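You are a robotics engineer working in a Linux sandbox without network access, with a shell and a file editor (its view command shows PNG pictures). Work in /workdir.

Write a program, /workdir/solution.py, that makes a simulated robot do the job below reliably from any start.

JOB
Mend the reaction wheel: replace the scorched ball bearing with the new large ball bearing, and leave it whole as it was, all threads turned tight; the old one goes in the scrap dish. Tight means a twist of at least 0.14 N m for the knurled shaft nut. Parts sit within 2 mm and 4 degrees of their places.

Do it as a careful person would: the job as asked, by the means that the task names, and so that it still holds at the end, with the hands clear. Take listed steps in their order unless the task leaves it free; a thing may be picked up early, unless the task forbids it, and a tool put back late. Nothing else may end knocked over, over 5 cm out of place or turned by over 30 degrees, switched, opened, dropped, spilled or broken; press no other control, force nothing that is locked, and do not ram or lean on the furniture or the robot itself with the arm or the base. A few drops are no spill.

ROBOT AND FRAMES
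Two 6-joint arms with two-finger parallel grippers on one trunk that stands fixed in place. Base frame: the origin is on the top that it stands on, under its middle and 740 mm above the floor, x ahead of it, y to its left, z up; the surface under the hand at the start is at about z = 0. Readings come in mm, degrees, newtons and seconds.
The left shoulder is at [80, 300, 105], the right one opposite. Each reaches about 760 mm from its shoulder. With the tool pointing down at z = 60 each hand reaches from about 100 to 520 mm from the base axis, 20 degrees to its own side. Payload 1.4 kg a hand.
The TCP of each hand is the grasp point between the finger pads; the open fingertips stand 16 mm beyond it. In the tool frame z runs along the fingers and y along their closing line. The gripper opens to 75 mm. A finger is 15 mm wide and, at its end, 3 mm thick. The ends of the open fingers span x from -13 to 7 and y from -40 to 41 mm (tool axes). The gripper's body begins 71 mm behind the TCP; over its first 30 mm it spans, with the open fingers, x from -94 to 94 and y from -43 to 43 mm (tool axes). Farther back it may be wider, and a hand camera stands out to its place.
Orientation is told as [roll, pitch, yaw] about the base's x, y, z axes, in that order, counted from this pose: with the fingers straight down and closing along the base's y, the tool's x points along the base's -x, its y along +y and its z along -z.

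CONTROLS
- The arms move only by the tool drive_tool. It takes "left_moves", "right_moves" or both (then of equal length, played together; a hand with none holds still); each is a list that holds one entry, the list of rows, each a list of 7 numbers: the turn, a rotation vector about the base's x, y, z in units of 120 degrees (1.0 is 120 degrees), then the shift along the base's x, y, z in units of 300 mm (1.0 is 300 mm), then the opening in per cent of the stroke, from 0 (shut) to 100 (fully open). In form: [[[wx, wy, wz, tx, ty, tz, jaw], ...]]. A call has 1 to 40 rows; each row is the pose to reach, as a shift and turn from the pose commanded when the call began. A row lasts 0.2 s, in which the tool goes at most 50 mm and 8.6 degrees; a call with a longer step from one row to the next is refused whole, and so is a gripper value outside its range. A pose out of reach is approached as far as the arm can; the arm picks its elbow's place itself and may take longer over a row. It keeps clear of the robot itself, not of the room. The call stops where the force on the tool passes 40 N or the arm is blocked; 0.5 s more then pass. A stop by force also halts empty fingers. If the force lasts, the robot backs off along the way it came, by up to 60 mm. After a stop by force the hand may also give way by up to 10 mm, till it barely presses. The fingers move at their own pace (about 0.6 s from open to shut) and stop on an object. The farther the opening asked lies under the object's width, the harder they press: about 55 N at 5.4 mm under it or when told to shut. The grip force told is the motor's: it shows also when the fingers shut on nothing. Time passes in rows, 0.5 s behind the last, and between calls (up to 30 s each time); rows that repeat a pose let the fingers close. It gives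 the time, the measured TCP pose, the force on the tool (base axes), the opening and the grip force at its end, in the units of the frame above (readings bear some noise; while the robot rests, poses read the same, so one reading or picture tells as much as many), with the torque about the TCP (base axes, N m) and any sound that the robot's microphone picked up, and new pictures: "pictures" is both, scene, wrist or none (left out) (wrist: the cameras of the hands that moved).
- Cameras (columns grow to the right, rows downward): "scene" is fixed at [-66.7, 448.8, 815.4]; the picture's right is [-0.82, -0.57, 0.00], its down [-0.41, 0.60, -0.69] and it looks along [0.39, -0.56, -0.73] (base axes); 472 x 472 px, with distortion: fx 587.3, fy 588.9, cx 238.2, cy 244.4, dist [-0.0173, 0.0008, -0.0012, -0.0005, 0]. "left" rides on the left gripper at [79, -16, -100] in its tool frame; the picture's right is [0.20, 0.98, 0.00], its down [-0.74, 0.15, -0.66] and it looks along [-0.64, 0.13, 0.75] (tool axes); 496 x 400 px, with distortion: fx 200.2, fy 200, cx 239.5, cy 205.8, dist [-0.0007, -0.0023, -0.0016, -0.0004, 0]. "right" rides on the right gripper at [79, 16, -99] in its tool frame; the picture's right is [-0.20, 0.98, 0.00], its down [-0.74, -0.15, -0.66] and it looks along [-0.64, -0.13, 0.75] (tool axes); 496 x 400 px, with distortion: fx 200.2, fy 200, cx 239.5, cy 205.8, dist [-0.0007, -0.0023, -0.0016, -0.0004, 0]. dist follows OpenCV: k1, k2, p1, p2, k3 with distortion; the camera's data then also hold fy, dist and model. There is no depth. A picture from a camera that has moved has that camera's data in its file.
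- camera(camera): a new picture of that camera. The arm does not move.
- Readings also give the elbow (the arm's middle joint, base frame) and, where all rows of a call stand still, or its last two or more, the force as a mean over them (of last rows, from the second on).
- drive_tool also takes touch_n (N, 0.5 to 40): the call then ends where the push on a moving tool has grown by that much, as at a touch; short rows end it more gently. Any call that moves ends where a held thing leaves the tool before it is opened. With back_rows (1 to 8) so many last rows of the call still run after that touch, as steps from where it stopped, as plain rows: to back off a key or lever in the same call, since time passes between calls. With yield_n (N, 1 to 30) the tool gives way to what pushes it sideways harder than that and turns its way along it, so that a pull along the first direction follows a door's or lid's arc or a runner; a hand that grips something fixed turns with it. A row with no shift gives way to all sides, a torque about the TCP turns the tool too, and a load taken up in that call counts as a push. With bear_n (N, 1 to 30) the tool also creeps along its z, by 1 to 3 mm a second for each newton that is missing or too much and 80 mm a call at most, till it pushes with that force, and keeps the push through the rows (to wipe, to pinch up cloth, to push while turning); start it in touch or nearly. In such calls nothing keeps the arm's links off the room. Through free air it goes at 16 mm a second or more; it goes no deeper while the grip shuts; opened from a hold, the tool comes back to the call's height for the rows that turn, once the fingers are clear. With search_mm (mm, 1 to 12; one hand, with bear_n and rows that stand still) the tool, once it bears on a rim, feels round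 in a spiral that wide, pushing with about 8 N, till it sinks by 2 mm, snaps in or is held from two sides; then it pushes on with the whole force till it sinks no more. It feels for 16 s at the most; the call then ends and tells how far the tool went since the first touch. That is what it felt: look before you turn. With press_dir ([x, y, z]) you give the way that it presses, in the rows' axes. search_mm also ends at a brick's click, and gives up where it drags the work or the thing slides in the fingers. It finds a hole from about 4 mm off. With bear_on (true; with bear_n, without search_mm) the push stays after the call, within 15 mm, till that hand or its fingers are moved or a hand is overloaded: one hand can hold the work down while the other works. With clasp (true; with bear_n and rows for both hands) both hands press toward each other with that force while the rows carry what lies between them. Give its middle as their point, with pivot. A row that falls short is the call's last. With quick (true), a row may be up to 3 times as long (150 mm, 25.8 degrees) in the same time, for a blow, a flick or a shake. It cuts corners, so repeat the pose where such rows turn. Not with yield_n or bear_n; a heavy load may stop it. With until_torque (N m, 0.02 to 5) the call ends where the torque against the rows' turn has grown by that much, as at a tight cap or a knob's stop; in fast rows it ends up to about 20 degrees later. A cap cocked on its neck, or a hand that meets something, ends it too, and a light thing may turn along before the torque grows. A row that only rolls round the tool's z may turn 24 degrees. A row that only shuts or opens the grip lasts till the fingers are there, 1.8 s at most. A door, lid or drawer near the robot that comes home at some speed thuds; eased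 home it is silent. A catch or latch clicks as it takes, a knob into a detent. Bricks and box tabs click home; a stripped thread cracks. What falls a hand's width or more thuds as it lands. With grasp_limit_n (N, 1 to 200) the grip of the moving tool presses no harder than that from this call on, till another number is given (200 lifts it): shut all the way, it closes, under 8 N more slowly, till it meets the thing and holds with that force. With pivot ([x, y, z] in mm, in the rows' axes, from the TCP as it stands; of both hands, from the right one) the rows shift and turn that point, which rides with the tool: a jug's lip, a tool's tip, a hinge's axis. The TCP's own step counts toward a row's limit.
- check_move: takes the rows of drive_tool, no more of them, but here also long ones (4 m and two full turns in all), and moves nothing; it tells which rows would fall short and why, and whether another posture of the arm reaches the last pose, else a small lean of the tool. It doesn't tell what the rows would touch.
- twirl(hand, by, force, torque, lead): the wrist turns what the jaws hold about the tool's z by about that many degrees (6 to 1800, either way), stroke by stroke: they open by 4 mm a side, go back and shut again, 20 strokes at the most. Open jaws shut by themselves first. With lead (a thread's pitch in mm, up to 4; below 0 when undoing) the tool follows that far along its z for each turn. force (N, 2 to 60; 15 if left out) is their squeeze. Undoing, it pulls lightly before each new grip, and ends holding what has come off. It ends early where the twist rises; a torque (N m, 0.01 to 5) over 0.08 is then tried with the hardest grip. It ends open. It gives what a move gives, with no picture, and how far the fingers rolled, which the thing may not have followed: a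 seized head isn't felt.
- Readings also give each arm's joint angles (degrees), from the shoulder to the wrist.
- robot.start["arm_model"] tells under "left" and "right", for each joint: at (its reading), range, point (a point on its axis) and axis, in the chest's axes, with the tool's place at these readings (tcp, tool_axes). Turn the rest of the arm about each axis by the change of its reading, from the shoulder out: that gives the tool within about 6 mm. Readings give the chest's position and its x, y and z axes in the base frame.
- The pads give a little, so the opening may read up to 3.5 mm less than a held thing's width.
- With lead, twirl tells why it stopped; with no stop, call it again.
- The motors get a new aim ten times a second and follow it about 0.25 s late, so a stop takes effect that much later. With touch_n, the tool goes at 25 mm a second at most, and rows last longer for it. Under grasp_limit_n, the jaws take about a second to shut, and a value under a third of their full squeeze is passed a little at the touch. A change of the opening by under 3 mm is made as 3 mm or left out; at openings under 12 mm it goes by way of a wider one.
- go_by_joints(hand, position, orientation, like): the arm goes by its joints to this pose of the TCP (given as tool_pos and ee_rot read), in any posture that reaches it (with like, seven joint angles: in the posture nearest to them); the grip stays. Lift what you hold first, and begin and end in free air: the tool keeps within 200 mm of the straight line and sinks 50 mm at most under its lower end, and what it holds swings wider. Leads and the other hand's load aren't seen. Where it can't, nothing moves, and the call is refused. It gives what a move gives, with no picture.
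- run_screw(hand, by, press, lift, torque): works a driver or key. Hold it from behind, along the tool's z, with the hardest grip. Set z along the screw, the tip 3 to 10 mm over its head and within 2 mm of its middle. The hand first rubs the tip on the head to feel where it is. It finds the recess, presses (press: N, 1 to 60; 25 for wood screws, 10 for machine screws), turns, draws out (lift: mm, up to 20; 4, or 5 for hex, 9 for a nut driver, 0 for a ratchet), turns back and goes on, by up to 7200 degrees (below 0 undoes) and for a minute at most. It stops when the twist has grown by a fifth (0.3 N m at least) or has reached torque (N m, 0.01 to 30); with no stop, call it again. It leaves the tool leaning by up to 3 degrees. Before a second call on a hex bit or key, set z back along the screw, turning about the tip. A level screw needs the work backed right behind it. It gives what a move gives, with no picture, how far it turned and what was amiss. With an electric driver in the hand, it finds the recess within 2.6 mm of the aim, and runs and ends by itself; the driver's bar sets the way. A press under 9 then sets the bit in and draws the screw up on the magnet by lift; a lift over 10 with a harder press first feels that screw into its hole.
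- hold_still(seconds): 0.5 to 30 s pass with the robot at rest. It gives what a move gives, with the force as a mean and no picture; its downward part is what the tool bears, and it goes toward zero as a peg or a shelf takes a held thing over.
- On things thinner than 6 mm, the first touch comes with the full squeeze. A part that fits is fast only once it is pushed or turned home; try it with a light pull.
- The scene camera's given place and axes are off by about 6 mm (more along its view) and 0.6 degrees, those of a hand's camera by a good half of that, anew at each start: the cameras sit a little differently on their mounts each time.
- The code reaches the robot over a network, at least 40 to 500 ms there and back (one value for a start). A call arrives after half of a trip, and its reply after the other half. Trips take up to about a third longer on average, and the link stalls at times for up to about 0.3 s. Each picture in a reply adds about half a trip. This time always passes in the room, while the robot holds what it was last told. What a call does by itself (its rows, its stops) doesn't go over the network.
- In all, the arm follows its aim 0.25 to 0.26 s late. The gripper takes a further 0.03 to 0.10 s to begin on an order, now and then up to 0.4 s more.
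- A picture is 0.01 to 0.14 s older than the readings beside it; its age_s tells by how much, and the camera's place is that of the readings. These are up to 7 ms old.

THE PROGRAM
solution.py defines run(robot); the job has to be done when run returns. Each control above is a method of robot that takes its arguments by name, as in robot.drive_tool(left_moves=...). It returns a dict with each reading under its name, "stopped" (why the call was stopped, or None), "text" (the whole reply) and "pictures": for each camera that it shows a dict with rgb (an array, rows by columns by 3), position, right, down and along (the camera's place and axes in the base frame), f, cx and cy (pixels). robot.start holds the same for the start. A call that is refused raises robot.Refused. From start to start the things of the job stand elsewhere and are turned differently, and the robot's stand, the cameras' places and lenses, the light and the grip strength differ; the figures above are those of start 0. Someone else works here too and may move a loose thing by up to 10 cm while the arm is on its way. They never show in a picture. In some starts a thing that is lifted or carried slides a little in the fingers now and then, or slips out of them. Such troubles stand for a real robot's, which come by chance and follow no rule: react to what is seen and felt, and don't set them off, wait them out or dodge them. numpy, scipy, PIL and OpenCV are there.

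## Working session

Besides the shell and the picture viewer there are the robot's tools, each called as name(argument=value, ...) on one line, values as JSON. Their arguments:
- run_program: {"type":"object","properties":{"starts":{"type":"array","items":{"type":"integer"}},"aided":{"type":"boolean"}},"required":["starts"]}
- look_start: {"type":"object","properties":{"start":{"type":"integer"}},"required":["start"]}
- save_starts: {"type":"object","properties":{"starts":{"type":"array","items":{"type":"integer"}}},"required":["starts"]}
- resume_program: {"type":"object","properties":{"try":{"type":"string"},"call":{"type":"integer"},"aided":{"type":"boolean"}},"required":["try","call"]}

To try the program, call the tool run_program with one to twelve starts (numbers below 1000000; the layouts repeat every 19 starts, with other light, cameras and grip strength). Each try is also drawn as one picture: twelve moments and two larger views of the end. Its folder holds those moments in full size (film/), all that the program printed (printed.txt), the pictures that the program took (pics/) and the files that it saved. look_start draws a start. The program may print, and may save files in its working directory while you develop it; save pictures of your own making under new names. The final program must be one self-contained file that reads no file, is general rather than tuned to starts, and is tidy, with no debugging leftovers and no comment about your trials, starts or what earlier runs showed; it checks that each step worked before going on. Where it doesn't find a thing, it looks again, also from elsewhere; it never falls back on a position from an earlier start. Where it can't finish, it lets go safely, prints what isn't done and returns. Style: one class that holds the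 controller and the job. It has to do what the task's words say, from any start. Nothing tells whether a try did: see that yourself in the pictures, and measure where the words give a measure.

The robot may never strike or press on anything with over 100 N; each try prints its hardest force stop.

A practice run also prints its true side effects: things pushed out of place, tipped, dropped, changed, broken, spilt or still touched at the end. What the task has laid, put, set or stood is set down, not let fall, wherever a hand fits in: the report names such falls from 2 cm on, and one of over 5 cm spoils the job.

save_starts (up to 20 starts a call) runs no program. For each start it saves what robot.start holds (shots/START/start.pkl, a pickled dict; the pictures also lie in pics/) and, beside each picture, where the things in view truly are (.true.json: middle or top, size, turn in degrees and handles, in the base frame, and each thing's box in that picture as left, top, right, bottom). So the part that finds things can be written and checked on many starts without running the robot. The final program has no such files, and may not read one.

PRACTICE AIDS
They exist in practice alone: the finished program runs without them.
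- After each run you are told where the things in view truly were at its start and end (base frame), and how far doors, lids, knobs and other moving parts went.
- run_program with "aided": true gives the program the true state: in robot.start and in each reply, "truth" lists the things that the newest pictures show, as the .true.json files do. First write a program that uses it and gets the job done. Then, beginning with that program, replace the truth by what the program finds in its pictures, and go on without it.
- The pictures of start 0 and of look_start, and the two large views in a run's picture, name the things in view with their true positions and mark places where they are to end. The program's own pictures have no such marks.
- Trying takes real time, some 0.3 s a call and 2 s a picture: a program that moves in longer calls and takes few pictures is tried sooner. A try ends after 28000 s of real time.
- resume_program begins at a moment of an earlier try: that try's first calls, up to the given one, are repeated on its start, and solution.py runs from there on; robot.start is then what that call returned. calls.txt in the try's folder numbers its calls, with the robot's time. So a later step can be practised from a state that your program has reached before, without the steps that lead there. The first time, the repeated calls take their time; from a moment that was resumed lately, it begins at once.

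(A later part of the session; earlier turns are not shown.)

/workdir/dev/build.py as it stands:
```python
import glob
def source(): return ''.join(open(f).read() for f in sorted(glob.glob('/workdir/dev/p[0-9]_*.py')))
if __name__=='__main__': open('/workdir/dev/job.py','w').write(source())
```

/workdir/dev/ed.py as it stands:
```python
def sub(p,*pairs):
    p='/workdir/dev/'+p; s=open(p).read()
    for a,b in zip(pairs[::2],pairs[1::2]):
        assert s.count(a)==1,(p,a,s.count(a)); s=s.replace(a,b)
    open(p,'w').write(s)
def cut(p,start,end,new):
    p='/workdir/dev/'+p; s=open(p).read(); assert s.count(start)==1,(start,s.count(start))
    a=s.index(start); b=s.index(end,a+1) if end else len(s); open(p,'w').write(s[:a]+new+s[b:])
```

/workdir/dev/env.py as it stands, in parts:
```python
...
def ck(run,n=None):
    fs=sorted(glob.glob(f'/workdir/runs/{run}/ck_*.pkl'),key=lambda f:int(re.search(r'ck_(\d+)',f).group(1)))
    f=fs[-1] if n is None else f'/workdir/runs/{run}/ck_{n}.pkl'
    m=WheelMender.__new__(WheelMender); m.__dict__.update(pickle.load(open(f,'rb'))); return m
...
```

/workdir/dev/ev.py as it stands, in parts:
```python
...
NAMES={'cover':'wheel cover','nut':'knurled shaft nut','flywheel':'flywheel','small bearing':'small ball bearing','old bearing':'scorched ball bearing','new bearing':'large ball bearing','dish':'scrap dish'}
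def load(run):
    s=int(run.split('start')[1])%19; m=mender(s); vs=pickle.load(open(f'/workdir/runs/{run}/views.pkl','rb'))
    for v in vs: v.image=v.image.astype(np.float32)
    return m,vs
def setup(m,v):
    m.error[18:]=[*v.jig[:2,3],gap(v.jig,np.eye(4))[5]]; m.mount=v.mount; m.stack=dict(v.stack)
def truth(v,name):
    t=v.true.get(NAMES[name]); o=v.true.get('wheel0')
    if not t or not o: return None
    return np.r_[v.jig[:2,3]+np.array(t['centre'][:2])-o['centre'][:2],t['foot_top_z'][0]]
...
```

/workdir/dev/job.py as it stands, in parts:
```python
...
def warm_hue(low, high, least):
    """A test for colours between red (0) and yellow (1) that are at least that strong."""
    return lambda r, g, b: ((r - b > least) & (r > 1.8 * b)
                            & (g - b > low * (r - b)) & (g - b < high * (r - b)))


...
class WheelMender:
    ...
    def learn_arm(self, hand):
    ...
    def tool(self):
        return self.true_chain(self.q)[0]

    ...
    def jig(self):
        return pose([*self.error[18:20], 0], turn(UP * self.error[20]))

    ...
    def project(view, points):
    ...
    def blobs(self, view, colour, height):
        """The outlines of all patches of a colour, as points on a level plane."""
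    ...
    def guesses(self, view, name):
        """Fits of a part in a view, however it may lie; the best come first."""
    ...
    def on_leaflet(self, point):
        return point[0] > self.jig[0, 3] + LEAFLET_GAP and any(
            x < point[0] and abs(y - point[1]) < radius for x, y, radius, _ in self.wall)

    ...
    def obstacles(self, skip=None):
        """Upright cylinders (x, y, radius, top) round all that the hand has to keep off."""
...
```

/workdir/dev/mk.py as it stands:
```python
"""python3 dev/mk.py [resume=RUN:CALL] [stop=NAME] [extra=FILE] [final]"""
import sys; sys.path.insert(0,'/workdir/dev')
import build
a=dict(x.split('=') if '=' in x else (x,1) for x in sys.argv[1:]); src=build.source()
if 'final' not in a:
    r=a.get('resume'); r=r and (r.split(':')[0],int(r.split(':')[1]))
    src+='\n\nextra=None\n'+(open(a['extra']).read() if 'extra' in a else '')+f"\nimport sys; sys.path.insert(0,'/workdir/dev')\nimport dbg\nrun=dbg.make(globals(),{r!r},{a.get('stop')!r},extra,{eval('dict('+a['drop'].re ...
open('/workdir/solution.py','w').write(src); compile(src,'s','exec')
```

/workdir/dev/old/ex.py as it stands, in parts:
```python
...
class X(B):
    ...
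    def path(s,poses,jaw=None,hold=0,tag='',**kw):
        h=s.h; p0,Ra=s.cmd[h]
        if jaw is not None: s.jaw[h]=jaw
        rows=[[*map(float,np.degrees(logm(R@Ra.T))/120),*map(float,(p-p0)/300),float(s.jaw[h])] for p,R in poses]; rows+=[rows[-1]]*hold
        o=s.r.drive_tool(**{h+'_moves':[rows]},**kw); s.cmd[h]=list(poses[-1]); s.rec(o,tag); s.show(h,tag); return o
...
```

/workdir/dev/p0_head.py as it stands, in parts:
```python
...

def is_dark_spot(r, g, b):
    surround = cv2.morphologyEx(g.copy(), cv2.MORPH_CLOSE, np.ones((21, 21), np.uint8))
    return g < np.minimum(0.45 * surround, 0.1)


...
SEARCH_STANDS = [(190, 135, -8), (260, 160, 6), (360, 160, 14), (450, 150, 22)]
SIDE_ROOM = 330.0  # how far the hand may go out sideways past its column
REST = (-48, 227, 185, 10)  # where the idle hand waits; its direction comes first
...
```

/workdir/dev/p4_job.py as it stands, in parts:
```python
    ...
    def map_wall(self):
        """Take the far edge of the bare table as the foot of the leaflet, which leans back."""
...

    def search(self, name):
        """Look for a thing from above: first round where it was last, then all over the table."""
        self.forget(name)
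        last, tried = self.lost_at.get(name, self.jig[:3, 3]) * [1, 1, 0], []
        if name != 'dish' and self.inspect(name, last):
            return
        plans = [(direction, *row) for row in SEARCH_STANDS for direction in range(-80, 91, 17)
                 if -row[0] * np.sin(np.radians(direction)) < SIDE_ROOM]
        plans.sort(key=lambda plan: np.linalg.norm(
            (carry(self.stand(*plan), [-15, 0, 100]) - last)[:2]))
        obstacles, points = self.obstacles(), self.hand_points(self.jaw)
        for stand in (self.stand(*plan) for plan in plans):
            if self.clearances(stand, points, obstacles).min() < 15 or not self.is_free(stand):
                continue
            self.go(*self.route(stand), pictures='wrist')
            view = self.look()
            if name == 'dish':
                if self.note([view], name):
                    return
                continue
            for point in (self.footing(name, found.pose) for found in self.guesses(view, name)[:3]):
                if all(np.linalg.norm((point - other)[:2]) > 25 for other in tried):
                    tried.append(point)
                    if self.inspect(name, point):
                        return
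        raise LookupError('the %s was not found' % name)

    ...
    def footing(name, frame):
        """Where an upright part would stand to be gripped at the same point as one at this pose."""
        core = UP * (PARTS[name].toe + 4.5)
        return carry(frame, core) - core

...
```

View /tmp/a.png

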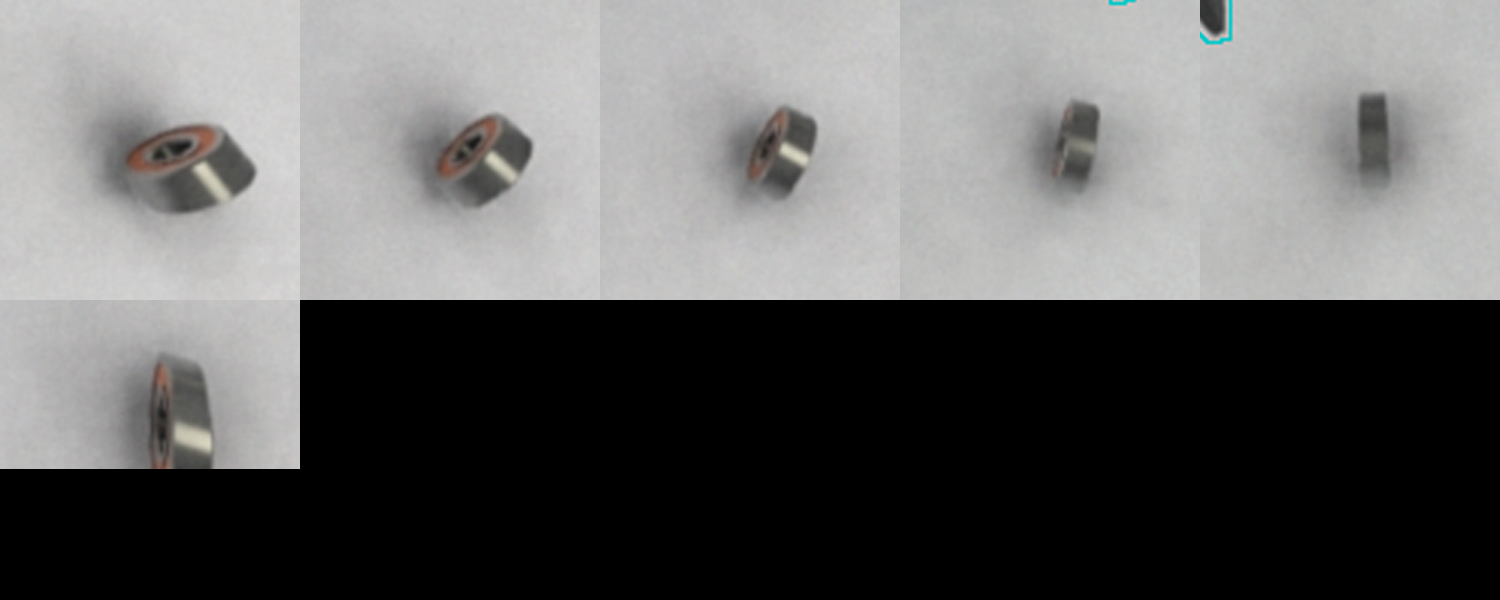

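```bash
cd /workdir/dev; cat > /tmp/t1.py <<'E'
import sys; sys.path.insert(0,'/workdir/dev')
from ev import *
m,vs=load('041_start25')
m.learn_arm('right')
for k in (61,63,65):
    v=vs[k]; setup(m,v); t=np.r_[v.jig[:2,3]+[-166,-553],16]; u=m.project(v,t).round().astype(int)
    im=cv2.GaussianBlur(v.image,(0,0),.6)[u[1]-25:u[1]+25,u[0]-25:u[0]+25].reshape(-1,3); o=np.argsort(-(im[:,0]-im[:,2]))[:60:6]
    print(k,[tuple(im[i].round(2).tolist()) for i in o])
E
python3 /tmp/t1.py
```

```text
61 [(0.550000011920929, 0.20999999344348907, 0.12999999523162842), (0.5400000214576721, 0.25, 0.17000000178813934), (0.5299999713897705, 0.25999999046325684, 0.18000000715255737), (0.47999998927116394, 0.23999999463558197, 0.18000000715255737), (0.38999998569488525, 0.15000000596046448, 0.10000000149011612), (0.36000001430511475, 0.14000000059604645, 0.09000000357627869), (0.5, 0.30000001192092896, 0.23999999463558197), (0.33000001311302185, 0.12999999523162842, 0.07999999821186066), (1.059999942779541, 1.0199999809265137, 0.8299999833106995), (0.38999998569488525, 0.20999999344348907, 0.1599999964237213)]
63 [(0.4300000071525574, 0.18000000715255737, 0.12999999523162842), (0.3700000047683716, 0.1599999964237213, 0.10999999940395355), (0.38999998569488525, 0.1899999976158142, 0.15000000596046448), (1.0399999618530273, 1.0099999904632568, 0.8199999928474426), (0.3199999928474426, 0.15000000596046448, 0.10999999940395355), (0.36000001430511475, 0.20000000298023224, 0.1599999964237213), (0.9399999976158142, 0.9200000166893005, 0.75), (0.9599999785423279, 0.949999988079071, 0.7699999809265137), (0.3400000035762787, 0.1899999976158142, 0.1599999964237213), (0.3799999952316284, 0.23999999463558197, 0.20000000298023224)]
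65 [(1.0800000429153442, 1.059999942779541, 0.8500000238418579), (1.0199999809265137, 1.0, 0.8100000023841858), (0.9599999785423279, 0.9399999976158142, 0.75), (0.3799999952316284, 0.23999999463558197, 0.1899999976158142), (0.36000001430511475, 0.2199999988079071, 0.18000000715255737), (0.7900000214576721, 0.7799999713897705, 0.6299999952316284), (0.30000001192092896, 0.1599999964237213, 0.14000000059604645), (0.33000001311302185, 0.20000000298023224, 0.17000000178813934), (0.6800000071525574, 0.6499999761581421, 0.5400000214576721), (0.6499999761581421, 0.6399999856948853, 0.5199999809265137)]
```

```bash
cd /workdir/dev; cat > /tmp/t1.py <<'E'
import sys; sys.path.insert(0,'/workdir/dev')
from ev import *
m,vs=load('041_start25')
m.learn_arm('right')
for k in (61,63,65):
    v=vs[k]; setup(m,v); t=np.r_[v.jig[:2,3]+[-166,-553],16]; u=m.project(v,t).round().astype(int)
    im=cv2.GaussianBlur(v.image,(0,0),.6)
    for low in (0.25,0.12):
        col=warm_hue(0.09,0.35,low)
        print(k,low,col(*np.moveaxis(im,-1,0))[u[1]-25:u[1]+25,u[0]-25:u[0]+25].sum(),[ (np.round(c),round(r,1)) for c,r in map(cv2.minEnclosingCircle,m.blobs(v,col,10.7))])
print(m.column)
E
python3 /tmp/t1.py
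```

```text
61 0.25 40 [(array([  96., -492.]), 3.3), (array([ 102., -466.]), 1.4)]
61 0.12 118 [(array([ 336., -203.]), 1.8), (array([ 329., -193.]), 3.8), (array([ 315., -194.]), 6.5), (array([  96., -490.]), 5.7), (array([  99., -470.]), 7.5)]
63 0.25 10 [(array([  97., -489.]), 1.3)]
63 0.12 74 [(array([ 332., -217.]), 2.6), (array([ 333., -202.]), 5.7), (array([  96., -485.]), 7.1), (array([ 100., -467.]), 4.2), (array([ 318., -195.]), 10.7)]
65 0.25 0 []
65 0.12 24 [(array([  97., -487.]), 2.5), (array([  99., -465.]), 2.2)]
[  59.9 -299.9]
```

```bash
cd /workdir/dev; python3 - <<'E'
import sys; sys.path.insert(0,'/workdir/dev')
from ed import *
sub('p4_job.py','''            for point in (self.footing(name, found.pose) for found in self.guesses(view, name)[:3]):
''','''            likely = [self.footing(name, found.pose) for found in self.guesses(view, name)[:3]]
            for point in likely + list(self.strays(view)):
''','''    def search(self, name):''','''    def strays(self, view):
        """The places of small, unknown things that lie alone on the table under a view."""
        known = self.obstacles()
        for middle, size in map(cv2.minEnclosingCircle, self.blobs(view, is_dim, 10)):
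            if (10 < size < 30 and np.linalg.norm(view.eye[:2] - middle) < 220
                    and abs(middle[1]) < abs(self.column[1]) + SIDE_ROOM
                    and np.all(np.linalg.norm(known[:, :2] - middle, axis=1) > known[:, 2] + 10)
                    and not self.on_leaflet(middle)):
                yield np.r_[middle, 0]

    def search(self, name):''')
sub('p0_head.py','def is_dark_spot(','def is_dim(r, g, b):\n    return g < 0.45\n\n\ndef is_dark_spot(')
E
cat > /tmp/t5.py <<'E'
import sys; sys.path.insert(0,'/workdir/dev')
from env import *
from ev import setup,truth,NAMES
for run,n in (('041_start25',222),('034_start56',52),('031_start27',217),('031_start29',None),('036_start47',None)):
    m=ck(run,n); vs=pickle.load(open(f'/workdir/runs/{run}/views.pkl','rb')); m.map_wall(); seen=[]
    for v in vs[:170]:
        if v.tool[2,3]<125 or v.held: continue
        v.image=v.image.astype(np.float32); setup(m,v)
        for p in m.strays(v):
            near=[nm for nm in NAMES if truth(v,nm) is not None and np.linalg.norm(truth(v,nm)[:2]-p[:2])<25]
            seen.append((v.n,p[:2].round().astype(int).tolist(),near))
    print(run,list(m.places),len(vs),seen[:26])
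E
python3 /tmp/t5.py
```

```text
041_start25 ['dish', 'cover', 'nut', 'flywheel', 'old bearing'] 475 [(166, [76, 215], []), (194, [76, 384], []), (202, [291, 314], []), (256, [75, -217], []), (260, [90, -208], []), (274, [79, -384], []), (313, [75, 215], []), (325, [-5, -59], []), (341, [78, 385], []), (403, [75, -217], []), (407, [89, -208], []), (421, [79, -385], []), (460, [74, 216], []), (488, [78, 385], [])]
034_start56 ['dish'] 27 [(6, [379, 303], []), (48, [544, 365], [])]
031_start27 ['dish', 'cover', 'old bearing'] 248 [(129, [253, -51], ['nut']), (171, [75, 216], []), (175, [91, 205], []), (193, [118, -239], ['nut']), (201, [81, 379], []), (236, [76, 214], []), (240, [89, 206], []), (258, [118, -239], ['nut']), (266, [81, 379], []), (301, [76, 214], []), (323, [118, -239], ['nut']), (331, [81, 379], []), (366, [76, 214], []), (370, [90, 206], [])]
031_start29 ['dish', 'cover', 'nut', 'flywheel', 'old bearing'] 234 [(7, [191, -109], ['new bearing']), (128, [74, 216], []), (154, [75, 385], []), (193, [75, 214], []), (195, [415, -118], ['new bearing']), (219, [74, 383], []), (258, [75, 214], []), (260, [415, -115], ['new bearing']), (284, [75, 385], []), (323, [74, 215], []), (325, [416, -117], ['new bearing']), (349, [73, 385], [])]
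036_start47 ['dish', 'cover', 'old bearing', 'nut'] 65 [(926, [307, -174], []), (926, [310, -215], []), (1320, [310, -216], []), (1711, [310, -209], []), (2103, [301, -138], [])]
```

```bash
cd /workdir/dev; python3 - <<'E'
import sys; sys.path.insert(0,'/workdir/dev')
from ed import *
sub('p4_job.py','''        known = self.obstacles()
        for middle, size''','''        known = np.vstack([self.obstacles(), [*self.column, 105, 0]])  # with the arm's foot
        for middle, size''')
sub('mk.py',"    src+='\\n\\nextra=None\\n'","    if 'attempts' in a: src+='\\nATTEMPTS=%s\\n'%a['attempts']\n    src+='\\n\\nextra=None\\n'")
E
python3 mk.py resume=041_start25:222 attempts=3; grep -n "^ATTEMPTS" ../solution.py
```

```text
112:ATTEMPTS = 7  # tries at each step
1709:ATTEMPTS=3
```

resume_program(try="041_start25", call=222, aided=true)

```text
start 25: the program ran to its end; ended at 937 s after 265 calls; force stops 0; side effects: none; picture: runs/042_start25/film.png
truly, at the start (base frame, mm): large ball bearing middle [121.0, -24.0, 5.0], turned 176.0 degrees; wheel cover middle [270.0, 80.0, 61.0], turned -90.0 degrees; scrap dish inside top [320.0, -210.0, 4.0], turned -90.0 degrees; scrap dish middle [320.0, -210.0, 11.0], turned -90.0 degrees; leaflet middle [506.0, -50.0, 133.0], turned -92.0 degrees
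truly, at the end (base frame, mm): wheel cover middle [270.0, 80.0, 61.0], turned -90.0 degrees; scorched ball bearing middle [324.0, -207.0, 9.0], turned -106.0 degrees; scrap dish inside top [320.0, -210.0, 4.0], turned -90.0 degrees; scrap dish middle [320.0, -210.0, 11.0], turned -90.0 degrees; leaflet middle [506.0, -50.0, 133.0], turned -92.0 degrees; metal wrist band middle [197.0, -720.0, 30.0], turned -90.0 degrees; wrist band tester test button middle [347.0, -835.0, 83.0], slid to -0.0 (shut 0.0, open 5.0); metal wrist band middle [197.0, -862.0, 30.0], turned -60.0 degrees
truly, parts that move: wrist band tester test button slides from 0 (shut) to 5 (open) mm: -0 at the start, -0 to -0 on the way, -0 at the end
## inspect new bearing 222-228 at [2 0] est - true [-166 -553 16] tilt 90
Trying again, as the new bearing was not found.
== recover: checkpoint 296 t=538 bia
## inspect new bearing 306-312 at [-7 -6] est - true [-166 -553 16] tilt 90
## inspect new bearing 340-346 at [-163 -549] est [-173 -558 21] tilt 89 true [-166 -553 16] tilt 90
## hold new bearing yaw 79 lean 35
## inspect new bearing 361-368 at [-94 -165] est [-111 -169 5] tilt 0 true [-108 -169 5] tilt 0
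The wheel is mended.
   TRUTH large bal [0 0] z26 tilt0 | wheel cov [0 0] z18 tilt0 | scrap dis [50 -290] z0 tilt0 | flywheel [0 0] z27 tilt0 | small bal [0 0] z55 tilt0 | knurled s [0 0] z65 tilt0 | scorched  [54 -287] z4 tilt0
```

```bash
cd /workdir/dev; python3 mk.py resume=031_start27:155 attempts=3
```

```text
(no output)
```

resume_program(try="031_start27", call=155, aided=true)

```text
start 27: the program ran to its end; ended at 730 s after 175 calls; force stops 0; side effects: none; picture: runs/043_start27/film.png
truly, at the start (base frame, mm): large ball bearing middle [361.0, -66.0, 5.0], turned 98.0 degrees; wheel cover middle [270.0, 80.0, 61.0], turned -90.0 degrees; scrap dish inside top [320.0, -210.0, 4.0], turned -90.0 degrees; scrap dish middle [320.0, -210.0, 11.0], turned -90.0 degrees; leaflet middle [539.0, 156.0, 133.0], turned -91.0 degrees
truly, at the end (base frame, mm): flywheel middle [270.0, 80.0, 41.0], turned -91.0 degrees; small ball bearing middle [270.0, 80.0, 59.0], turned -91.0 degrees; knurled shaft nut middle [121.0, -227.0, 14.0], turned -141.0 degrees; wheel cover middle [310.0, 251.0, 43.0], turned -55.0 degrees; scorched ball bearing middle [318.0, -211.0, 9.0], turned -106.0 degrees; scrap dish inside top [320.0, -210.0, 4.0], turned -90.0 degrees; scrap dish middle [320.0, -210.0, 11.0], turned -90.0 degrees; metal wrist band middle [197.0, -720.0, 30.0], turned -90.0 degrees; wrist band tester test button middle [347.0, -835.0, 83.0], slid to -0.0 (shut 0.0, open 5.0); metal wrist band middle [197.0, -862.0, 30.0], turned -60.0 degrees
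truly, parts that move: wrist band tester test button slides from 0 (shut) to 5 (open) mm: -0 at the start, -0 to -0 on the way, -0 at the end
## inspect nut 155-161 at [-2 -9] est - true [-149 -307 14] tilt 90
## inspect nut 163-169 at [-151 -305] est [-152 -307 18] tilt 90 true [-149 -307 14] tilt 90
Trying again, as the nut is out of reach.
== recover: checkpoint 172 t=348 bia
## inspect nut 181-181 at [-152 -317] est - true [-149 -307 14] tilt 90
The other hand could not help, as the nut was not found.
## inspect nut 240-247 at [-147 -312] est [-152 -308 17] tilt 89 true [-149 -307 14] tilt 90
Trying again, as the nut is out of reach.
== recover: checkpoint 250 t=538 bia
## inspect nut 259-259 at [-153 -319] est - true [-149 -307 14] tilt 90
The other hand could not help, as the nut was not found.
## inspect nut 318-325 at [-148 -314] est [-152 -308 17] tilt 89 true [-149 -307 14] tilt 90
Stopped, as the nut is out of reach. Not done: tighten the nut, fit the cover, see that the old bearing is still in the dish.
   TRUTH large bal [0 0] z26 tilt0 | wheel cov [40 171] z0 tilt0 | scrap dis [50 -290] z0 tilt0 | flywheel [0 0] z27 tilt0 | small bal [0 0] z54 tilt1 | knurled s [-149 -307] z-6 tilt90 | scorched  [48 -291] z4 tilt0
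```

```bash
cd /workdir/dev; python3 mk.py
```

```text
(no output)
```

run_program(starts=[56,75,94,58,66,59,61,64,67,68,69,71], aided=true)

```text
start 56: the program ran to its end; ended at 486 s after 232 calls; force stops 0; side effects: none; picture: runs/044_start56/film.png
truly, at the start (base frame, mm): large ball bearing middle [126.0, 196.0, 5.0], turned -130.0 degrees; wheel cover middle [270.0, 180.0, 61.0], turned -90.0 degrees; scrap dish inside top [276.0, -7.0, 4.0], turned 2.0 degrees; leaflet middle [512.0, 130.0, 133.0], turned -78.0 degrees; scrap dish middle [276.0, -7.0, 11.0], turned 2.0 degrees
truly, at the end (base frame, mm): wheel cover middle [270.0, 180.0, 61.0], turned -90.0 degrees; scorched ball bearing middle [275.0, -8.0, 9.0], turned -117.0 degrees; scrap dish inside top [276.0, -7.0, 4.0], turned 2.0 degrees; scrap dish middle [276.0, -7.0, 11.0], turned 2.0 degrees; metal wrist band middle [197.0, -620.0, 30.0], turned -90.0 degrees; leaflet middle [512.0, 130.0, 133.0], turned -78.0 degrees; wrist band tester test button middle [347.0, -735.0, 83.0], slid to -0.0 (shut 0.0, open 5.0); metal wrist band middle [197.0, -762.0, 30.0], turned -60.0 degrees
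truly, parts that move: wrist band tester test button slides from 0 (shut) to 5 (open) mm: -0 at the start, -0 to -0 on the way, -0 at the end
## inspect new bearing 6-12 at [0 3] est - true [-144 16 5] tilt 0
## inspect new bearing 16-27 at [-145 11] est [-145 13 6] tilt 1 true [-144 16 5] tilt 0
Trying again, as the old bearing slipped out of the fingers.
== recover: checkpoint 100 t=228 bia
The wheel is mended.
   TRUTH large bal [0 0] z26 tilt0 | wheel cov [0 0] z18 tilt0 | scrap dis [6 -187] z0 tilt0 | flywheel [0 0] z27 tilt0 | small bal [0 0] z54 tilt0 | knurled s [0 0] z65 tilt0 | scorched  [5 -188] z4 tilt0

start 75: the program ran to its end; ended at 537 s after 215 calls; force stops 0; side effects: none; picture: runs/044_start75/film.png
truly, at the start (base frame, mm): large ball bearing middle [126.0, 196.0, 5.0], turned -130.0 degrees; wheel cover middle [270.0, 180.0, 61.0], turned -90.0 degrees; scrap dish inside top [276.0, -7.0, 4.0], turned 2.0 degrees; leaflet middle [512.0, 130.0, 133.0], turned -78.0 degrees; scrap dish middle [276.0, -7.0, 11.0], turned 2.0 degrees
truly, at the end (base frame, mm): wheel cover middle [270.0, 180.0, 61.0], turned -90.0 degrees; scorched ball bearing middle [277.0, -8.0, 9.0], turned -116.0 degrees; scrap dish inside top [275.0, -7.0, 4.0], turned 2.0 degrees; scrap dish middle [275.0, -7.0, 11.0], turned 2.0 degrees; metal wrist band middle [197.0, -620.0, 30.0], turned -90.0 degrees; leaflet middle [512.0, 130.0, 133.0], turned -78.0 degrees; wrist band tester test button middle [347.0, -735.0, 83.0], slid to -0.0 (shut 0.0, open 5.0); metal wrist band middle [197.0, -762.0, 30.0], turned -60.0 degrees
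truly, parts that move: wrist band tester test button slides from 0 (shut) to 5 (open) mm: -0 at the start, -0 to -0 on the way, -0 at the end
## inspect new bearing 6-12 at [0 2] est - true [-144 16 5] tilt 0
## inspect new bearing 16-22 at [-145 13] est [-147 13 6] tilt 1 true [-144 16 5] tilt 0
The wheel is mended.
   TRUTH large bal [0 0] z26 tilt0 | wheel cov [0 0] z18 tilt0 | scrap dis [5 -187] z0 tilt0 | flywheel [0 0] z27 tilt0 | small bal [0 0] z54 tilt0 | knurled s [0 0] z65 tilt0 | scorched  [7 -188] z4 tilt0

start 94: the program ran to its end; ended at 579 s after 247 calls; force stops 0; side effects: none; picture: runs/044_start94/film.png
truly, at the start (base frame, mm): large ball bearing middle [126.0, 196.0, 5.0], turned -130.0 degrees; wheel cover middle [270.0, 180.0, 61.0], turned -90.0 degrees; scrap dish inside top [276.0, -7.0, 4.0], turned 2.0 degrees; leaflet middle [512.0, 130.0, 133.0], turned -78.0 degrees; scrap dish middle [276.0, -7.0, 11.0], turned 2.0 degrees
truly, at the end (base frame, mm): wheel cover middle [270.0, 180.0, 61.0], turned -90.0 degrees; scorched ball bearing middle [276.0, -8.0, 9.0], turned -116.0 degrees; scrap dish inside top [276.0, -7.0, 4.0], turned 2.0 degrees; scrap dish middle [276.0, -7.0, 11.0], turned 2.0 degrees; metal wrist band middle [197.0, -620.0, 30.0], turned -90.0 degrees; leaflet middle [512.0, 130.0, 133.0], turned -78.0 degrees; wrist band tester test button middle [347.0, -735.0, 83.0], slid to -0.0 (shut 0.0, open 5.0); metal wrist band middle [197.0, -762.0, 30.0], turned -60.0 degrees
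truly, parts that move: wrist band tester test button slides from 0 (shut) to 5 (open) mm: -0 at the start, -0 to -0 on the way, -0 at the end
## inspect new bearing 6-12 at [-0 3] est - true [-144 16 5] tilt 0
## inspect new bearing 16-27 at [-145 11] est [-144 12 6] tilt 1 true [-144 16 5] tilt 0
## inspect nut 157-163 at [-103 -110] est [-103 -110 8] tilt 1 true [-104 -106 7] tilt 0
The wheel is mended.
   TRUTH large bal [0 0] z26 tilt0 | wheel cov [0 0] z18 tilt0 | scrap dis [6 -187] z0 tilt0 | flywheel [0 0] z27 tilt0 | small bal [0 0] z54 tilt0 | knurled s [0 0] z65 tilt0 | scorched  [6 -188] z4 tilt0

start 58: the program ran to its end; ended at 515 s after 229 calls; force stops 0; side effects: none; picture: runs/044_start58/film.png
truly, at the start (base frame, mm): large ball bearing middle [108.0, -43.0, 5.0], turned 98.0 degrees; wheel cover middle [170.0, 80.0, 61.0], turned -90.0 degrees; scrap dish inside top [220.0, -210.0, 4.0], turned -90.0 degrees; scrap dish middle [220.0, -210.0, 11.0], turned -90.0 degrees; leaflet middle [474.0, -15.0, 133.0], turned -78.0 degrees
truly, at the end (base frame, mm): wheel cover middle [170.0, 80.0, 61.0], turned -91.0 degrees; scorched ball bearing middle [222.0, -215.0, 9.0], turned -99.0 degrees; scrap dish inside top [220.0, -210.0, 4.0], turned -90.0 degrees; scrap dish middle [220.0, -210.0, 11.0], turned -90.0 degrees; leaflet middle [474.0, -15.0, 133.0], turned -78.0 degrees; metal wrist band middle [97.0, -720.0, 30.0], turned -90.0 degrees
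truly, parts that move: wrist band tester test button slides from 0 (shut) to 5 (open) mm: -0 at the start, -0 to -0 on the way, -0 at the end
The wheel is mended.
   TRUTH large bal [0 0] z26 tilt0 | wheel cov [0 0] z18 tilt0 | scrap dis [50 -290] z0 tilt0 | flywheel [0 0] z27 tilt0 | small bal [0 0] z54 tilt0 | knurled s [0 0] z65 tilt0 | scorched  [52 -295] z4 tilt0

start 66: the program ran to its end; ended at 501 s after 202 calls; force stops 0; side effects: none; picture: runs/044_start66/film.png
truly, at the start (base frame, mm): large ball bearing middle [212.0, -89.0, 5.0], turned -63.0 degrees; wheel cover middle [170.0, 80.0, 61.0], turned -90.0 degrees; scrap dish inside top [220.0, -210.0, 4.0], turned -90.0 degrees; scrap dish middle [220.0, -210.0, 11.0], turned -90.0 degrees; leaflet middle [395.0, -40.0, 133.0], turned -84.0 degrees
truly, at the end (base frame, mm): wheel cover middle [170.0, 80.0, 61.0], turned -93.0 degrees; scorched ball bearing middle [223.0, -220.0, 9.0], turned -102.0 degrees; scrap dish inside top [220.0, -210.0, 4.0], turned -90.0 degrees; scrap dish middle [220.0, -210.0, 11.0], turned -90.0 degrees; leaflet middle [395.0, -40.0, 133.0], turned -84.0 degrees; metal wrist band middle [97.0, -720.0, 30.0], turned -90.0 degrees; metal wrist band middle [97.0, -862.0, 30.0], turned -60.0 degrees
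truly, parts that move: wrist band tester test button slides from 0 (shut) to 5 (open) mm: -0 at the start, -0 to -0 on the way, -0 at the end
The wheel is mended.
   TRUTH large bal [0 0] z26 tilt1 | wheel cov [0 0] z18 tilt0 | scrap dis [50 -290] z0 tilt0 | flywheel [0 0] z26 tilt1 | small bal [0 0] z54 tilt1 | knurled s [0 0] z65 tilt0 | scorched  [53 -300] z4 tilt0

start 59: the program ran to its end; ended at 475 s after 229 calls; force stops 0; side effects: none; picture: runs/044_start59/film.png
truly, at the start (base frame, mm): large ball bearing middle [137.0, -141.0, 5.0], turned -111.0 degrees; wheel cover middle [220.0, 30.0, 61.0], turned -90.0 degrees; scrap dish inside top [270.0, -260.0, 4.0], turned -90.0 degrees; scrap dish middle [270.0, -260.0, 11.0], turned -90.0 degrees; leaflet middle [510.0, -56.0, 133.0], turned -74.0 degrees
truly, at the end (base frame, mm): wheel cover middle [220.0, 30.0, 61.0], turned -90.0 degrees; scorched ball bearing middle [268.0, -262.0, 9.0], turned -101.0 degrees; scrap dish inside top [270.0, -260.0, 4.0], turned -90.0 degrees; scrap dish middle [270.0, -260.0, 11.0], turned -90.0 degrees; leaflet middle [510.0, -56.0, 133.0], turned -74.0 degrees; metal wrist band middle [147.0, -770.0, 30.0], turned -90.0 degrees
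truly, parts that move: wrist band tester test button slides from 0 (shut) to 5 (open) mm: -0 at the start, -0 to -0 on the way, -0 at the end
## inspect new bearing 6-12 at [-0 -0] est - true [-83 -171 5] tilt 0
## inspect new bearing 14-20 at [-83 -175] est [-86 -173 5] tilt 2 true [-83 -171 5] tilt 0
The wheel is mended.
   TRUTH large bal [0 0] z26 tilt0 | wheel cov [0 0] z18 tilt0 | scrap dis [50 -290] z0 tilt0 | flywheel [0 0] z26 tilt0 | small bal [0 0] z54 tilt0 | knurled s [0 0] z65 tilt0 | scorched  [48 -292] z4 tilt0

start 61: the program ran to its end; ended at 441 s after 209 calls; force stops 0; side effects: none; picture: runs/044_start61/film.png
truly, at the start (base frame, mm): large ball bearing middle [53.0, 124.0, 5.0], turned -17.0 degrees; wheel cover middle [270.0, 180.0, 61.0], turned -90.0 degrees; scrap dish inside top [320.0, -110.0, 4.0], turned -90.0 degrees; leaflet middle [539.0, 178.0, 133.0], turned -94.0 degrees; scrap dish middle [320.0, -110.0, 11.0], turned -90.0 degrees
truly, at the end (base frame, mm): wheel cover middle [270.0, 180.0, 61.0], turned -90.0 degrees; scorched ball bearing middle [321.0, -107.0, 9.0], turned -118.0 degrees; scrap dish inside top [320.0, -110.0, 4.0], turned -90.0 degrees; scrap dish middle [320.0, -110.0, 11.0], turned -90.0 degrees; metal wrist band middle [197.0, -620.0, 30.0], turned -90.0 degrees; wrist band tester test button middle [347.0, -735.0, 83.0], slid to -0.0 (shut 0.0, open 5.0); metal wrist band middle [197.0, -762.0, 30.0], turned -60.0 degrees; leaflet middle [539.0, 178.0, 133.0], turned -94.0 degrees
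truly, parts that move: wrist band tester test button slides from 0 (shut) to 5 (open) mm: -0 at the start, -0 to -0 on the way, -0 at the end
The wheel is mended.
   TRUTH large bal [0 0] z26 tilt1 | wheel cov [0 0] z18 tilt0 | scrap dis [50 -290] z0 tilt0 | flywheel [1 0] z26 tilt1 | small bal [0 0] z54 tilt1 | knurled s [0 0] z65 tilt0 | scorched  [51 -287] z4 tilt0

start 64: the program ran to its end; ended at 457 s after 222 calls; force stops 0; side effects: none; picture: runs/044_start64/film.png
truly, at the start (base frame, mm): large ball bearing middle [165.0, -135.0, 5.0], turned 97.0 degrees; wheel cover middle [220.0, 80.0, 61.0], turned -90.0 degrees; scrap dish inside top [270.0, -210.0, 4.0], turned -90.0 degrees; scrap dish middle [270.0, -210.0, 11.0], turned -90.0 degrees; leaflet middle [470.0, -38.0, 133.0], turned -79.0 degrees
truly, at the end (base frame, mm): wheel cover middle [220.0, 80.0, 61.0], turned -91.0 degrees; scorched ball bearing middle [271.0, -212.0, 9.0], turned -105.0 degrees; scrap dish inside top [270.0, -210.0, 4.0], turned -90.0 degrees; scrap dish middle [270.0, -210.0, 11.0], turned -90.0 degrees; leaflet middle [470.0, -38.0, 133.0], turned -79.0 degrees; metal wrist band middle [147.0, -720.0, 30.0], turned -90.0 degrees; wrist band tester test button middle [297.0, -835.0, 83.0], slid to -0.0 (shut 0.0, open 5.0); metal wrist band middle [147.0, -862.0, 30.0], turned -60.0 degrees
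truly, parts that move: wrist band tester test button slides from 0 (shut) to 5 (open) mm: -0 at the start, -0 to -0 on the way, -0 at the end
The wheel is mended.
   TRUTH large bal [0 0] z26 tilt0 | wheel cov [0 0] z18 tilt0 | scrap dis [50 -290] z0 tilt0 | flywheel [0 0] z27 tilt0 | small bal [0 0] z54 tilt0 | knurled s [0 0] z65 tilt0 | scorched  [51 -292] z4 tilt0

start 67: the program ran to its end; ended at 515 s after 212 calls; force stops 0; side effects: none; picture: runs/044_start67/film.png
truly, at the start (base frame, mm): large ball bearing middle [194.0, -114.0, 5.0], turned 148.0 degrees; wheel cover middle [270.0, 30.0, 61.0], turned -90.0 degrees; scrap dish inside top [292.0, -178.0, 4.0], turned -87.0 degrees; scrap dish middle [292.0, -178.0, 11.0], turned -87.0 degrees; leaflet middle [556.0, 86.0, 133.0], turned -85.0 degrees
truly, at the end (base frame, mm): wheel cover middle [270.0, 30.0, 61.0], turned -90.0 degrees; scorched ball bearing middle [298.0, -183.0, 9.0], turned -101.0 degrees; scrap dish inside top [292.0, -178.0, 4.0], turned -87.0 degrees; scrap dish middle [292.0, -178.0, 11.0], turned -87.0 degrees; metal wrist band middle [197.0, -770.0, 30.0], turned -90.0 degrees; leaflet middle [556.0, 86.0, 133.0], turned -85.0 degrees
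The wheel is mended.
   TRUTH large bal [0 0] z26 tilt0 | wheel cov [0 0] z18 tilt0 | scrap dis [22 -208] z0 tilt0 | flywheel [0 0] z27 tilt0 | small bal [0 0] z54 tilt0 | knurled s [0 0] z65 tilt0 | scorched  [28 -213] z4 tilt0

start 68: the program ran to its end; ended at 564 s after 221 calls; force stops 0; side effects: none; picture: runs/044_start68/film.png
truly, at the start (base frame, mm): large ball bearing middle [73.0, 106.0, 5.0], turned 106.0 degrees; wheel cover middle [270.0, 180.0, 61.0], turned -90.0 degrees; scrap dish inside top [247.0, -61.0, 4.0], turned -8.0 degrees; leaflet middle [555.0, 79.0, 133.0], turned -95.0 degrees; scrap dish middle [247.0, -61.0, 11.0], turned -8.0 degrees
truly, at the end (base frame, mm): wheel cover middle [270.0, 180.0, 61.0], turned -89.0 degrees; scorched ball bearing middle [242.0, -60.0, 9.0], turned -124.0 degrees; scrap dish inside top [244.0, -63.0, 4.0], turned -8.0 degrees; scrap dish middle [244.0, -63.0, 11.0], turned -8.0 degrees; metal wrist band middle [197.0, -620.0, 30.0], turned -90.0 degrees; wrist band tester test button middle [347.0, -735.0, 83.0], slid to -0.0 (shut 0.0, open 5.0); metal wrist band middle [197.0, -762.0, 30.0], turned -60.0 degrees; leaflet middle [555.0, 79.0, 133.0], turned -95.0 degrees
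truly, parts that move: wrist band tester test button slides from 0 (shut) to 5 (open) mm: -0 at the start, -0 to -0 on the way, -0 at the end
Trying again, as the old bearing slipped out of the fingers.
== recover: checkpoint 85 t=233 bias
The wheel is mended.
   TRUTH large bal [0 0] z26 tilt1 | wheel cov [0 0] z18 tilt0 | scrap dis [-26 -243] z0 tilt0 | flywheel [0 0] z26 tilt1 | small bal [0 0] z54 tilt1 | knurled s [0 0] z65 tilt0 | scorched  [-28 -240] z4 tilt0

start 69: the program ran to its end; ended at 515 s after 206 calls; force stops 0; side effects: none; picture: runs/044_start69/film.png
truly, at the start (base frame, mm): large ball bearing middle [78.0, -52.0, 5.0], turned -161.0 degrees; wheel cover middle [220.0, 130.0, 61.0], turned -90.0 degrees; scrap dish inside top [270.0, -160.0, 4.0], turned -90.0 degrees; scrap dish middle [270.0, -160.0, 11.0], turned -90.0 degrees; leaflet middle [489.0, 147.0, 133.0], turned -82.0 degrees
truly, at the end (base frame, mm): wheel cover middle [220.0, 130.0, 61.0], turned -90.0 degrees; scorched ball bearing middle [273.0, -160.0, 9.0], turned -110.0 degrees; scrap dish inside top [270.0, -160.0, 4.0], turned -90.0 degrees; scrap dish middle [270.0, -160.0, 11.0], turned -90.0 degrees; metal wrist band middle [147.0, -670.0, 30.0], turned -90.0 degrees; leaflet middle [489.0, 147.0, 133.0], turned -82.0 degrees; metal wrist band middle [147.0, -812.0, 30.0], turned -60.0 degrees
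truly, parts that move: wrist band tester test button slides from 0 (shut) to 5 (open) mm: -0 at the start, -0 to -0 on the way, -0 at the end
## hold new bearing yaw 0 lean -5
The wheel is mended.
   TRUTH large bal [0 0] z26 tilt0 | wheel cov [0 0] z18 tilt0 | scrap dis [50 -290] z0 tilt0 | flywheel [0 0] z27 tilt0 | small bal [0 0] z54 tilt0 | knurled s [0 0] z65 tilt0 | scorched  [53 -290] z4 tilt0

start 71: the program ran to its end; ended at 468 s after 202 calls; force stops 0; side effects: none; picture: runs/044_start71/film.png
truly, at the start (base frame, mm): large ball bearing middle [86.0, 70.0, 5.0], turned 171.0 degrees; wheel cover middle [220.0, 130.0, 61.0], turned -90.0 degrees; scrap dish inside top [257.0, -41.0, 4.0], turned -104.0 degrees; leaflet middle [438.0, 131.0, 133.0], turned -93.0 degrees; scrap dish middle [257.0, -41.0, 11.0], turned -104.0 degrees
truly, at the end (base frame, mm): wheel cover middle [220.0, 130.0, 61.0], turned -89.0 degrees; scorched ball bearing middle [257.0, -40.0, 9.0], turned -104.0 degrees; scrap dish inside top [257.0, -41.0, 4.0], turned -104.0 degrees; scrap dish middle [257.0, -41.0, 11.0], turned -104.0 degrees; leaflet middle [438.0, 131.0, 133.0], turned -93.0 degrees; metal wrist band middle [147.0, -670.0, 30.0], turned -90.0 degrees; metal wrist band middle [147.0, -812.0, 30.0], turned -60.0 degrees
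truly, parts that move: wrist band tester test button slides from 0 (shut) to 5 (open) mm: -0 at the start, -0 to -0 on the way, -0 at the end
The wheel is mended.
   TRUTH large bal [0 0] z26 tilt0 | wheel cov [0 0] z18 tilt0 | scrap dis [37 -171] z0 tilt0 | flywheel [0 0] z27 tilt0 | small bal [0 0] z54 tilt0 | knurled s [0 0] z65 tilt0 | scorched  [37 -170] z4 tilt0
```

```bash
cd /workdir; python3 - <<'E'
import glob,re,collections
C=collections.Counter(); n=0; odd=[]
key={'cover':'wheel cov','nut':'knurled s','flywheel':'flywheel','small bearing':'small bal','old bearing':'scorched','new bearing':'large bal'}
for f in sorted(glob.glob('runs/*/log.txt')):
    L=open(f).read().split('\n')
    if not L[0].startswith('== find'): continue
    inj=any(l.startswith('## drop') for l in L); n+=not inj
    last=-99
    for i,l in enumerate(L):
        if l.startswith('## drop'): last=i
        m=re.match(r'Trying again, as the (.*) slipped',l)
        if m:
            t=next((x for x in L[i:] if x.startswith('== recovered')),None)
            if not t: continue
            T=L[L.index(t,i)+1]; g=re.search(key[m.group(1)]+r' +\[(\S+) (\S+)\] z(\S+) tilt(\S+)',T)
            if not g: continue
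            tilt=float(g.group(4)); kind='flat' if tilt<9 else 'over' if tilt>110 else 'edge' if tilt>70 else 'askew'
            C[('injected' if i-last<8 else 'natural',m.group(1),kind)]+=1
            if kind!='flat' and m.group(1) in('cover','flywheel'): odd.append((f[5:-8],m.group(1),g.groups()))
print(n,'runs without injection')
for k in sorted(C): print(k,C[k])
print(odd)
E
```

```text
56 runs without injection
('injected', 'cover', 'askew') 1
('injected', 'cover', 'flat') 4
('injected', 'cover', 'over') 1
('injected', 'flywheel', 'askew') 3
('injected', 'flywheel', 'flat') 6
('injected', 'flywheel', 'over') 1
('injected', 'new bearing', 'edge') 1
('injected', 'new bearing', 'flat') 2
('injected', 'new bearing', 'over') 4
('injected', 'nut', 'edge') 3
('injected', 'nut', 'flat') 9
('injected', 'nut', 'over') 1
('injected', 'old bearing', 'flat') 4
('natural', 'cover', 'flat') 7
('natural', 'flywheel', 'flat') 3
('natural', 'new bearing', 'over') 1
('natural', 'nut', 'flat') 7
('natural', 'nut', 'over') 2
('natural', 'old bearing', 'askew') 1
('natural', 'old bearing', 'flat') 4
[('026_start12', 'flywheel', ('6', '13', '6', '58')), ('026_start7', 'cover', ('37', '7', '4', '22')), ('031_start24', 'flywheel', ('-115', '252', '8', '180')), ('031_start35', 'flywheel', ('19', '87', '-6', '17')), ('031_start36', 'flywheel', ('10', '219', '-16', '55')), ('031_start39', 'cover', ('304', '107', '-34', '139'))]
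```

```bash
cd /workdir/dev; python3 - <<'E'
import sys; sys.path.insert(0,'/workdir/dev')
from ed import *
sub('p4_job.py','''                    and abs(middle[1]) < abs(self.column[1]) + SIDE_ROOM
''','',
'''                if all(np.linalg.norm((point - other)[:2]) > 25 for other in tried):
''','''                is_new = all(np.linalg.norm((point - other)[:2]) > 25 for other in tried)
                if is_new and abs(point[1]) < abs(self.column[1]) + SIDE_ROOM[1]:
''',
"np.sin(np.radians(direction)) < SIDE_ROOM]","np.sin(np.radians(direction)) < SIDE_ROOM[0]]")
sub('p0_head.py','SIDE_ROOM = 330.0  # how far the hand may go out sideways past its column','SIDE_ROOM = (330, 250)  # how far a search may go out past a column: high up, and near the table')
E
python3 mk.py final; awk 'length>100' ../solution.py; wc -l ../solution.py; sed -n '/def find_wheel/,/def footing/p' ../solution.py; python3 - <<'E'
import ast,re
src=open('/workdir/solution.py').read(); t=ast.parse(src)
names=[n.name for n in ast.walk(t) if isinstance(n,ast.FunctionDef)]+[x.id for n in t.body if isinstance(n,ast.Assign) for x in n.targets]+[a.asname or a.name for n in t.body if isinstance(n,(ast.Import,ast.ImportFrom)) for a in n.names]
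print('unused:',[n for n in names if len(re.findall(r'\b'+n+r'\b',src))<2])
print([l for l in src.split('\n') if re.search(r'open\(|pickle|truth|print\(',l)])
E
```

```text
1707 ../solution.py
    def find_wheel(self, hand, known=None):
        """Sweep the table with one hand's camera; give the views if they show the wheel."""
        self.learn_arm(OTHER[hand])
        self.go(self.stand(*REST))
        self.learn_arm(hand)
        views = [self.overlook(self.stand(direction, *HIGH_STAND))
                 for direction in (-28, 0, 30, 55, 80)]
        fits = [self.fit_fingers(view) for view in views]
        most = max(count for _, count in fits)
        if most < 30:
            raise RuntimeError('the camera does not show the fingers')
        self.mount[:3, 3] -= np.median([shift for shift, count in fits if count > 0.8 * most], 0)
        tries = [self.find_jig(view, known) for view in views]
        for direction in (68, 42, 15):
            if any(place is not None for _, place in tries):
                break
            views.append(self.overlook(self.stand(direction, *SEARCH_STANDS[1])))
            tries.append(self.find_jig(views[-1], known))
        best = int(np.argmax([count for count, _ in tries]))
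        if tries[best][1] is None:
            return []
        self.error[18:] = tries[best][1]
        for view in [views[best]] + views[:best] + views[best + 1:]:
            self.register(view, WIDE_REACHES)
        return [self.orient(view) for view in views]

    def survey(self):
        """Find the wheel and choose the hand for it; then the dish, the bearing and bare table."""
        views = self.find_wheel('left')
        if not views or self.jig[1, 3] < -40:
            views = self.find_wheel('right')
        if not views:
            raise RuntimeError('the wheel was not found')
        self.main_column = self.column
        self.grid, self.room = self.clear_table(views)
        for name in ('dish', 'new bearing'):
            self.note(views, name)
        self.map_wall()
        for name in ('dish', 'new bearing'):
            self.locate(name)
        self.map_wall()

    def map_wall(self):
        """Take the far edge of the bare table as the foot of the leaflet, which leans back."""
        taken = (self.room == 0) & (self.grid[:, 0] > self.jig[0, 3] + 95)
        for name, frame in {'wheel': self.jig, **self.places}.items():
            size = {'wheel': 125, 'dish': 100}.get(name, 50)
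            taken &= np.linalg.norm(self.grid - frame[:3, 3], axis=1) > size
        rows = np.arange(-600, 601, 30)
        feet = [self.grid[taken & (self.grid[:, 1] == y), 0].min(initial=700) for y in rows]
        self.wall = [(x + depth + 18, y, 18, 30 + 2.5 * depth)
                     for x, y in zip(ndimage.median_filter(feet, 7), rows) if x < 700
                     for depth in (0, 30, 60, 90)]

    def note(self, views, name):
        """Take a thing's place from the fit that is best and that most other fits agree with."""
        if name == 'dish':
            seen = [found for found in map(self.see_dish, views) if found]
        else:
            seen = [found for view in views for found in self.sightings(view, name)]

        def support(found):
            return found.count + sum(other.count for other in seen if np.linalg.norm(
                other.pose[:2, 3] - found.pose[:2, 3]) < 20)

        if seen:
            self.places[name] = max(seen, key=support).pose
        return bool(seen)

    def forget(self, name):
        if name in self.places:
            self.lost_at[name] = self.places.pop(name)[:3, 3]

    def views_round(self, point):
        """Views of a point from three sides, with the fingertips as close over it as is safe."""
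        obstacles, points, views = self.obstacles(), self.hand_points(75), []
        self.jaw, outward = 75, turn(UP * self.bearing_of(point))[:, 0]
        for shift, yaw in product((0, 45, -45, -90), (-60, 0, 60, 30, -30, 90, -90)):
            tips = (point + outward * shift + UP * height for height in (35, 55, 75, 95))
            goals = (self.hand_for(tip, pose(UP * 16, leaning(lean)), yaw)
                     for tip in tips for lean in (25, 12, 38, 0, -15))
            for goal in goals:
                if self.clearances(goal, points, obstacles).min() > 15 and self.is_free(goal):
                    self.go(*self.route(goal), pictures='wrist')
                    views.append(self.look())
                    break
            if len(views) == 3:
                break
        return views

    def inspect(self, name, point):
        """Find out whether and how a part lies near a point."""
        part = PARTS[name]
        for _ in range(3):
            frame = self.agreed_pose(self.views_round(point + UP * part.top), name)
            self.places.pop(name, None)
            if frame is None:
                return False
            if name != 'nut' and frame[2, 2] < 0:
                frame = turned_over(name, frame)
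            self.places[name], before, point = frame, point, self.footing(name, frame)
            if np.linalg.norm((point - before)[:2]) < 50:
                break
        return True

    def strays(self, view):
        """The places of small, unknown things that lie alone on the table under a view."""
        known = np.vstack([self.obstacles(), [*self.column, 105, 0]])  # with the arm's foot
        for middle, size in map(cv2.minEnclosingCircle, self.blobs(view, is_dim, 10)):
            if (10 < size < 30 and np.linalg.norm(view.eye[:2] - middle) < 220
                    and np.all(np.linalg.norm(known[:, :2] - middle, axis=1) > known[:, 2] + 10)
                    and not self.on_leaflet(middle)):
                yield np.r_[middle, 0]

    def search(self, name):
        """Look for a thing from above: first round where it was last, then all over the table."""
        self.forget(name)
        last, tried = self.lost_at.get(name, self.jig[:3, 3]) * [1, 1, 0], []
        if name != 'dish' and self.inspect(name, last):
            return
        plans = [(direction, *row) for row in SEARCH_STANDS for direction in range(-80, 91, 17)
                 if -row[0] * np.sin(np.radians(direction)) < SIDE_ROOM[0]]
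        plans.sort(key=lambda plan: np.linalg.norm(
            (carry(self.stand(*plan), [-15, 0, 100]) - last)[:2]))
        obstacles, points = self.obstacles(), self.hand_points(self.jaw)
        for stand in (self.stand(*plan) for plan in plans):
            if self.clearances(stand, points, obstacles).min() < 15 or not self.is_free(stand):
                continue
            self.go(*self.route(stand), pictures='wrist')
            view = self.look()
            if name == 'dish':
                if self.note([view], name):
                    return
                continue
            likely = [self.footing(name, found.pose) for found in self.guesses(view, name)[:3]]
            for point in likely + list(self.strays(view)):
                is_new = all(np.linalg.norm((point - other)[:2]) > 25 for other in tried)
                if is_new and abs(point[1]) < abs(self.column[1]) + SIDE_ROOM[1]:
                    tried.append(point)
                    if self.inspect(name, point):
                        return
        raise LookupError('the %s was not found' % name)

    def locate(self, name):
        if name not in self.places:
            self.search(name)
        return self.places[name]

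    # ---------------------------------------------------------------- on the table

    @staticmethod
    def footing(name, frame):
unused: ['run', '__init__']
["            print('The other hand could not help, as %s.' % error)", "                    print('Trying again, as %s.' % setback)", "            print('The wheel is mended.')", "            print('Stopped, as %s. Not done: %s.' % (error, ', '.join(text for text, _ in steps)))", "            print('The hand is not clear, as %s.' % error)"]
```

```bash
cd /workdir; cp solution.py dev/final_045.py; md5sum solution.py
```

```text
f7afd8a159c3b38e1760eb4f64dc2024  solution.py
```

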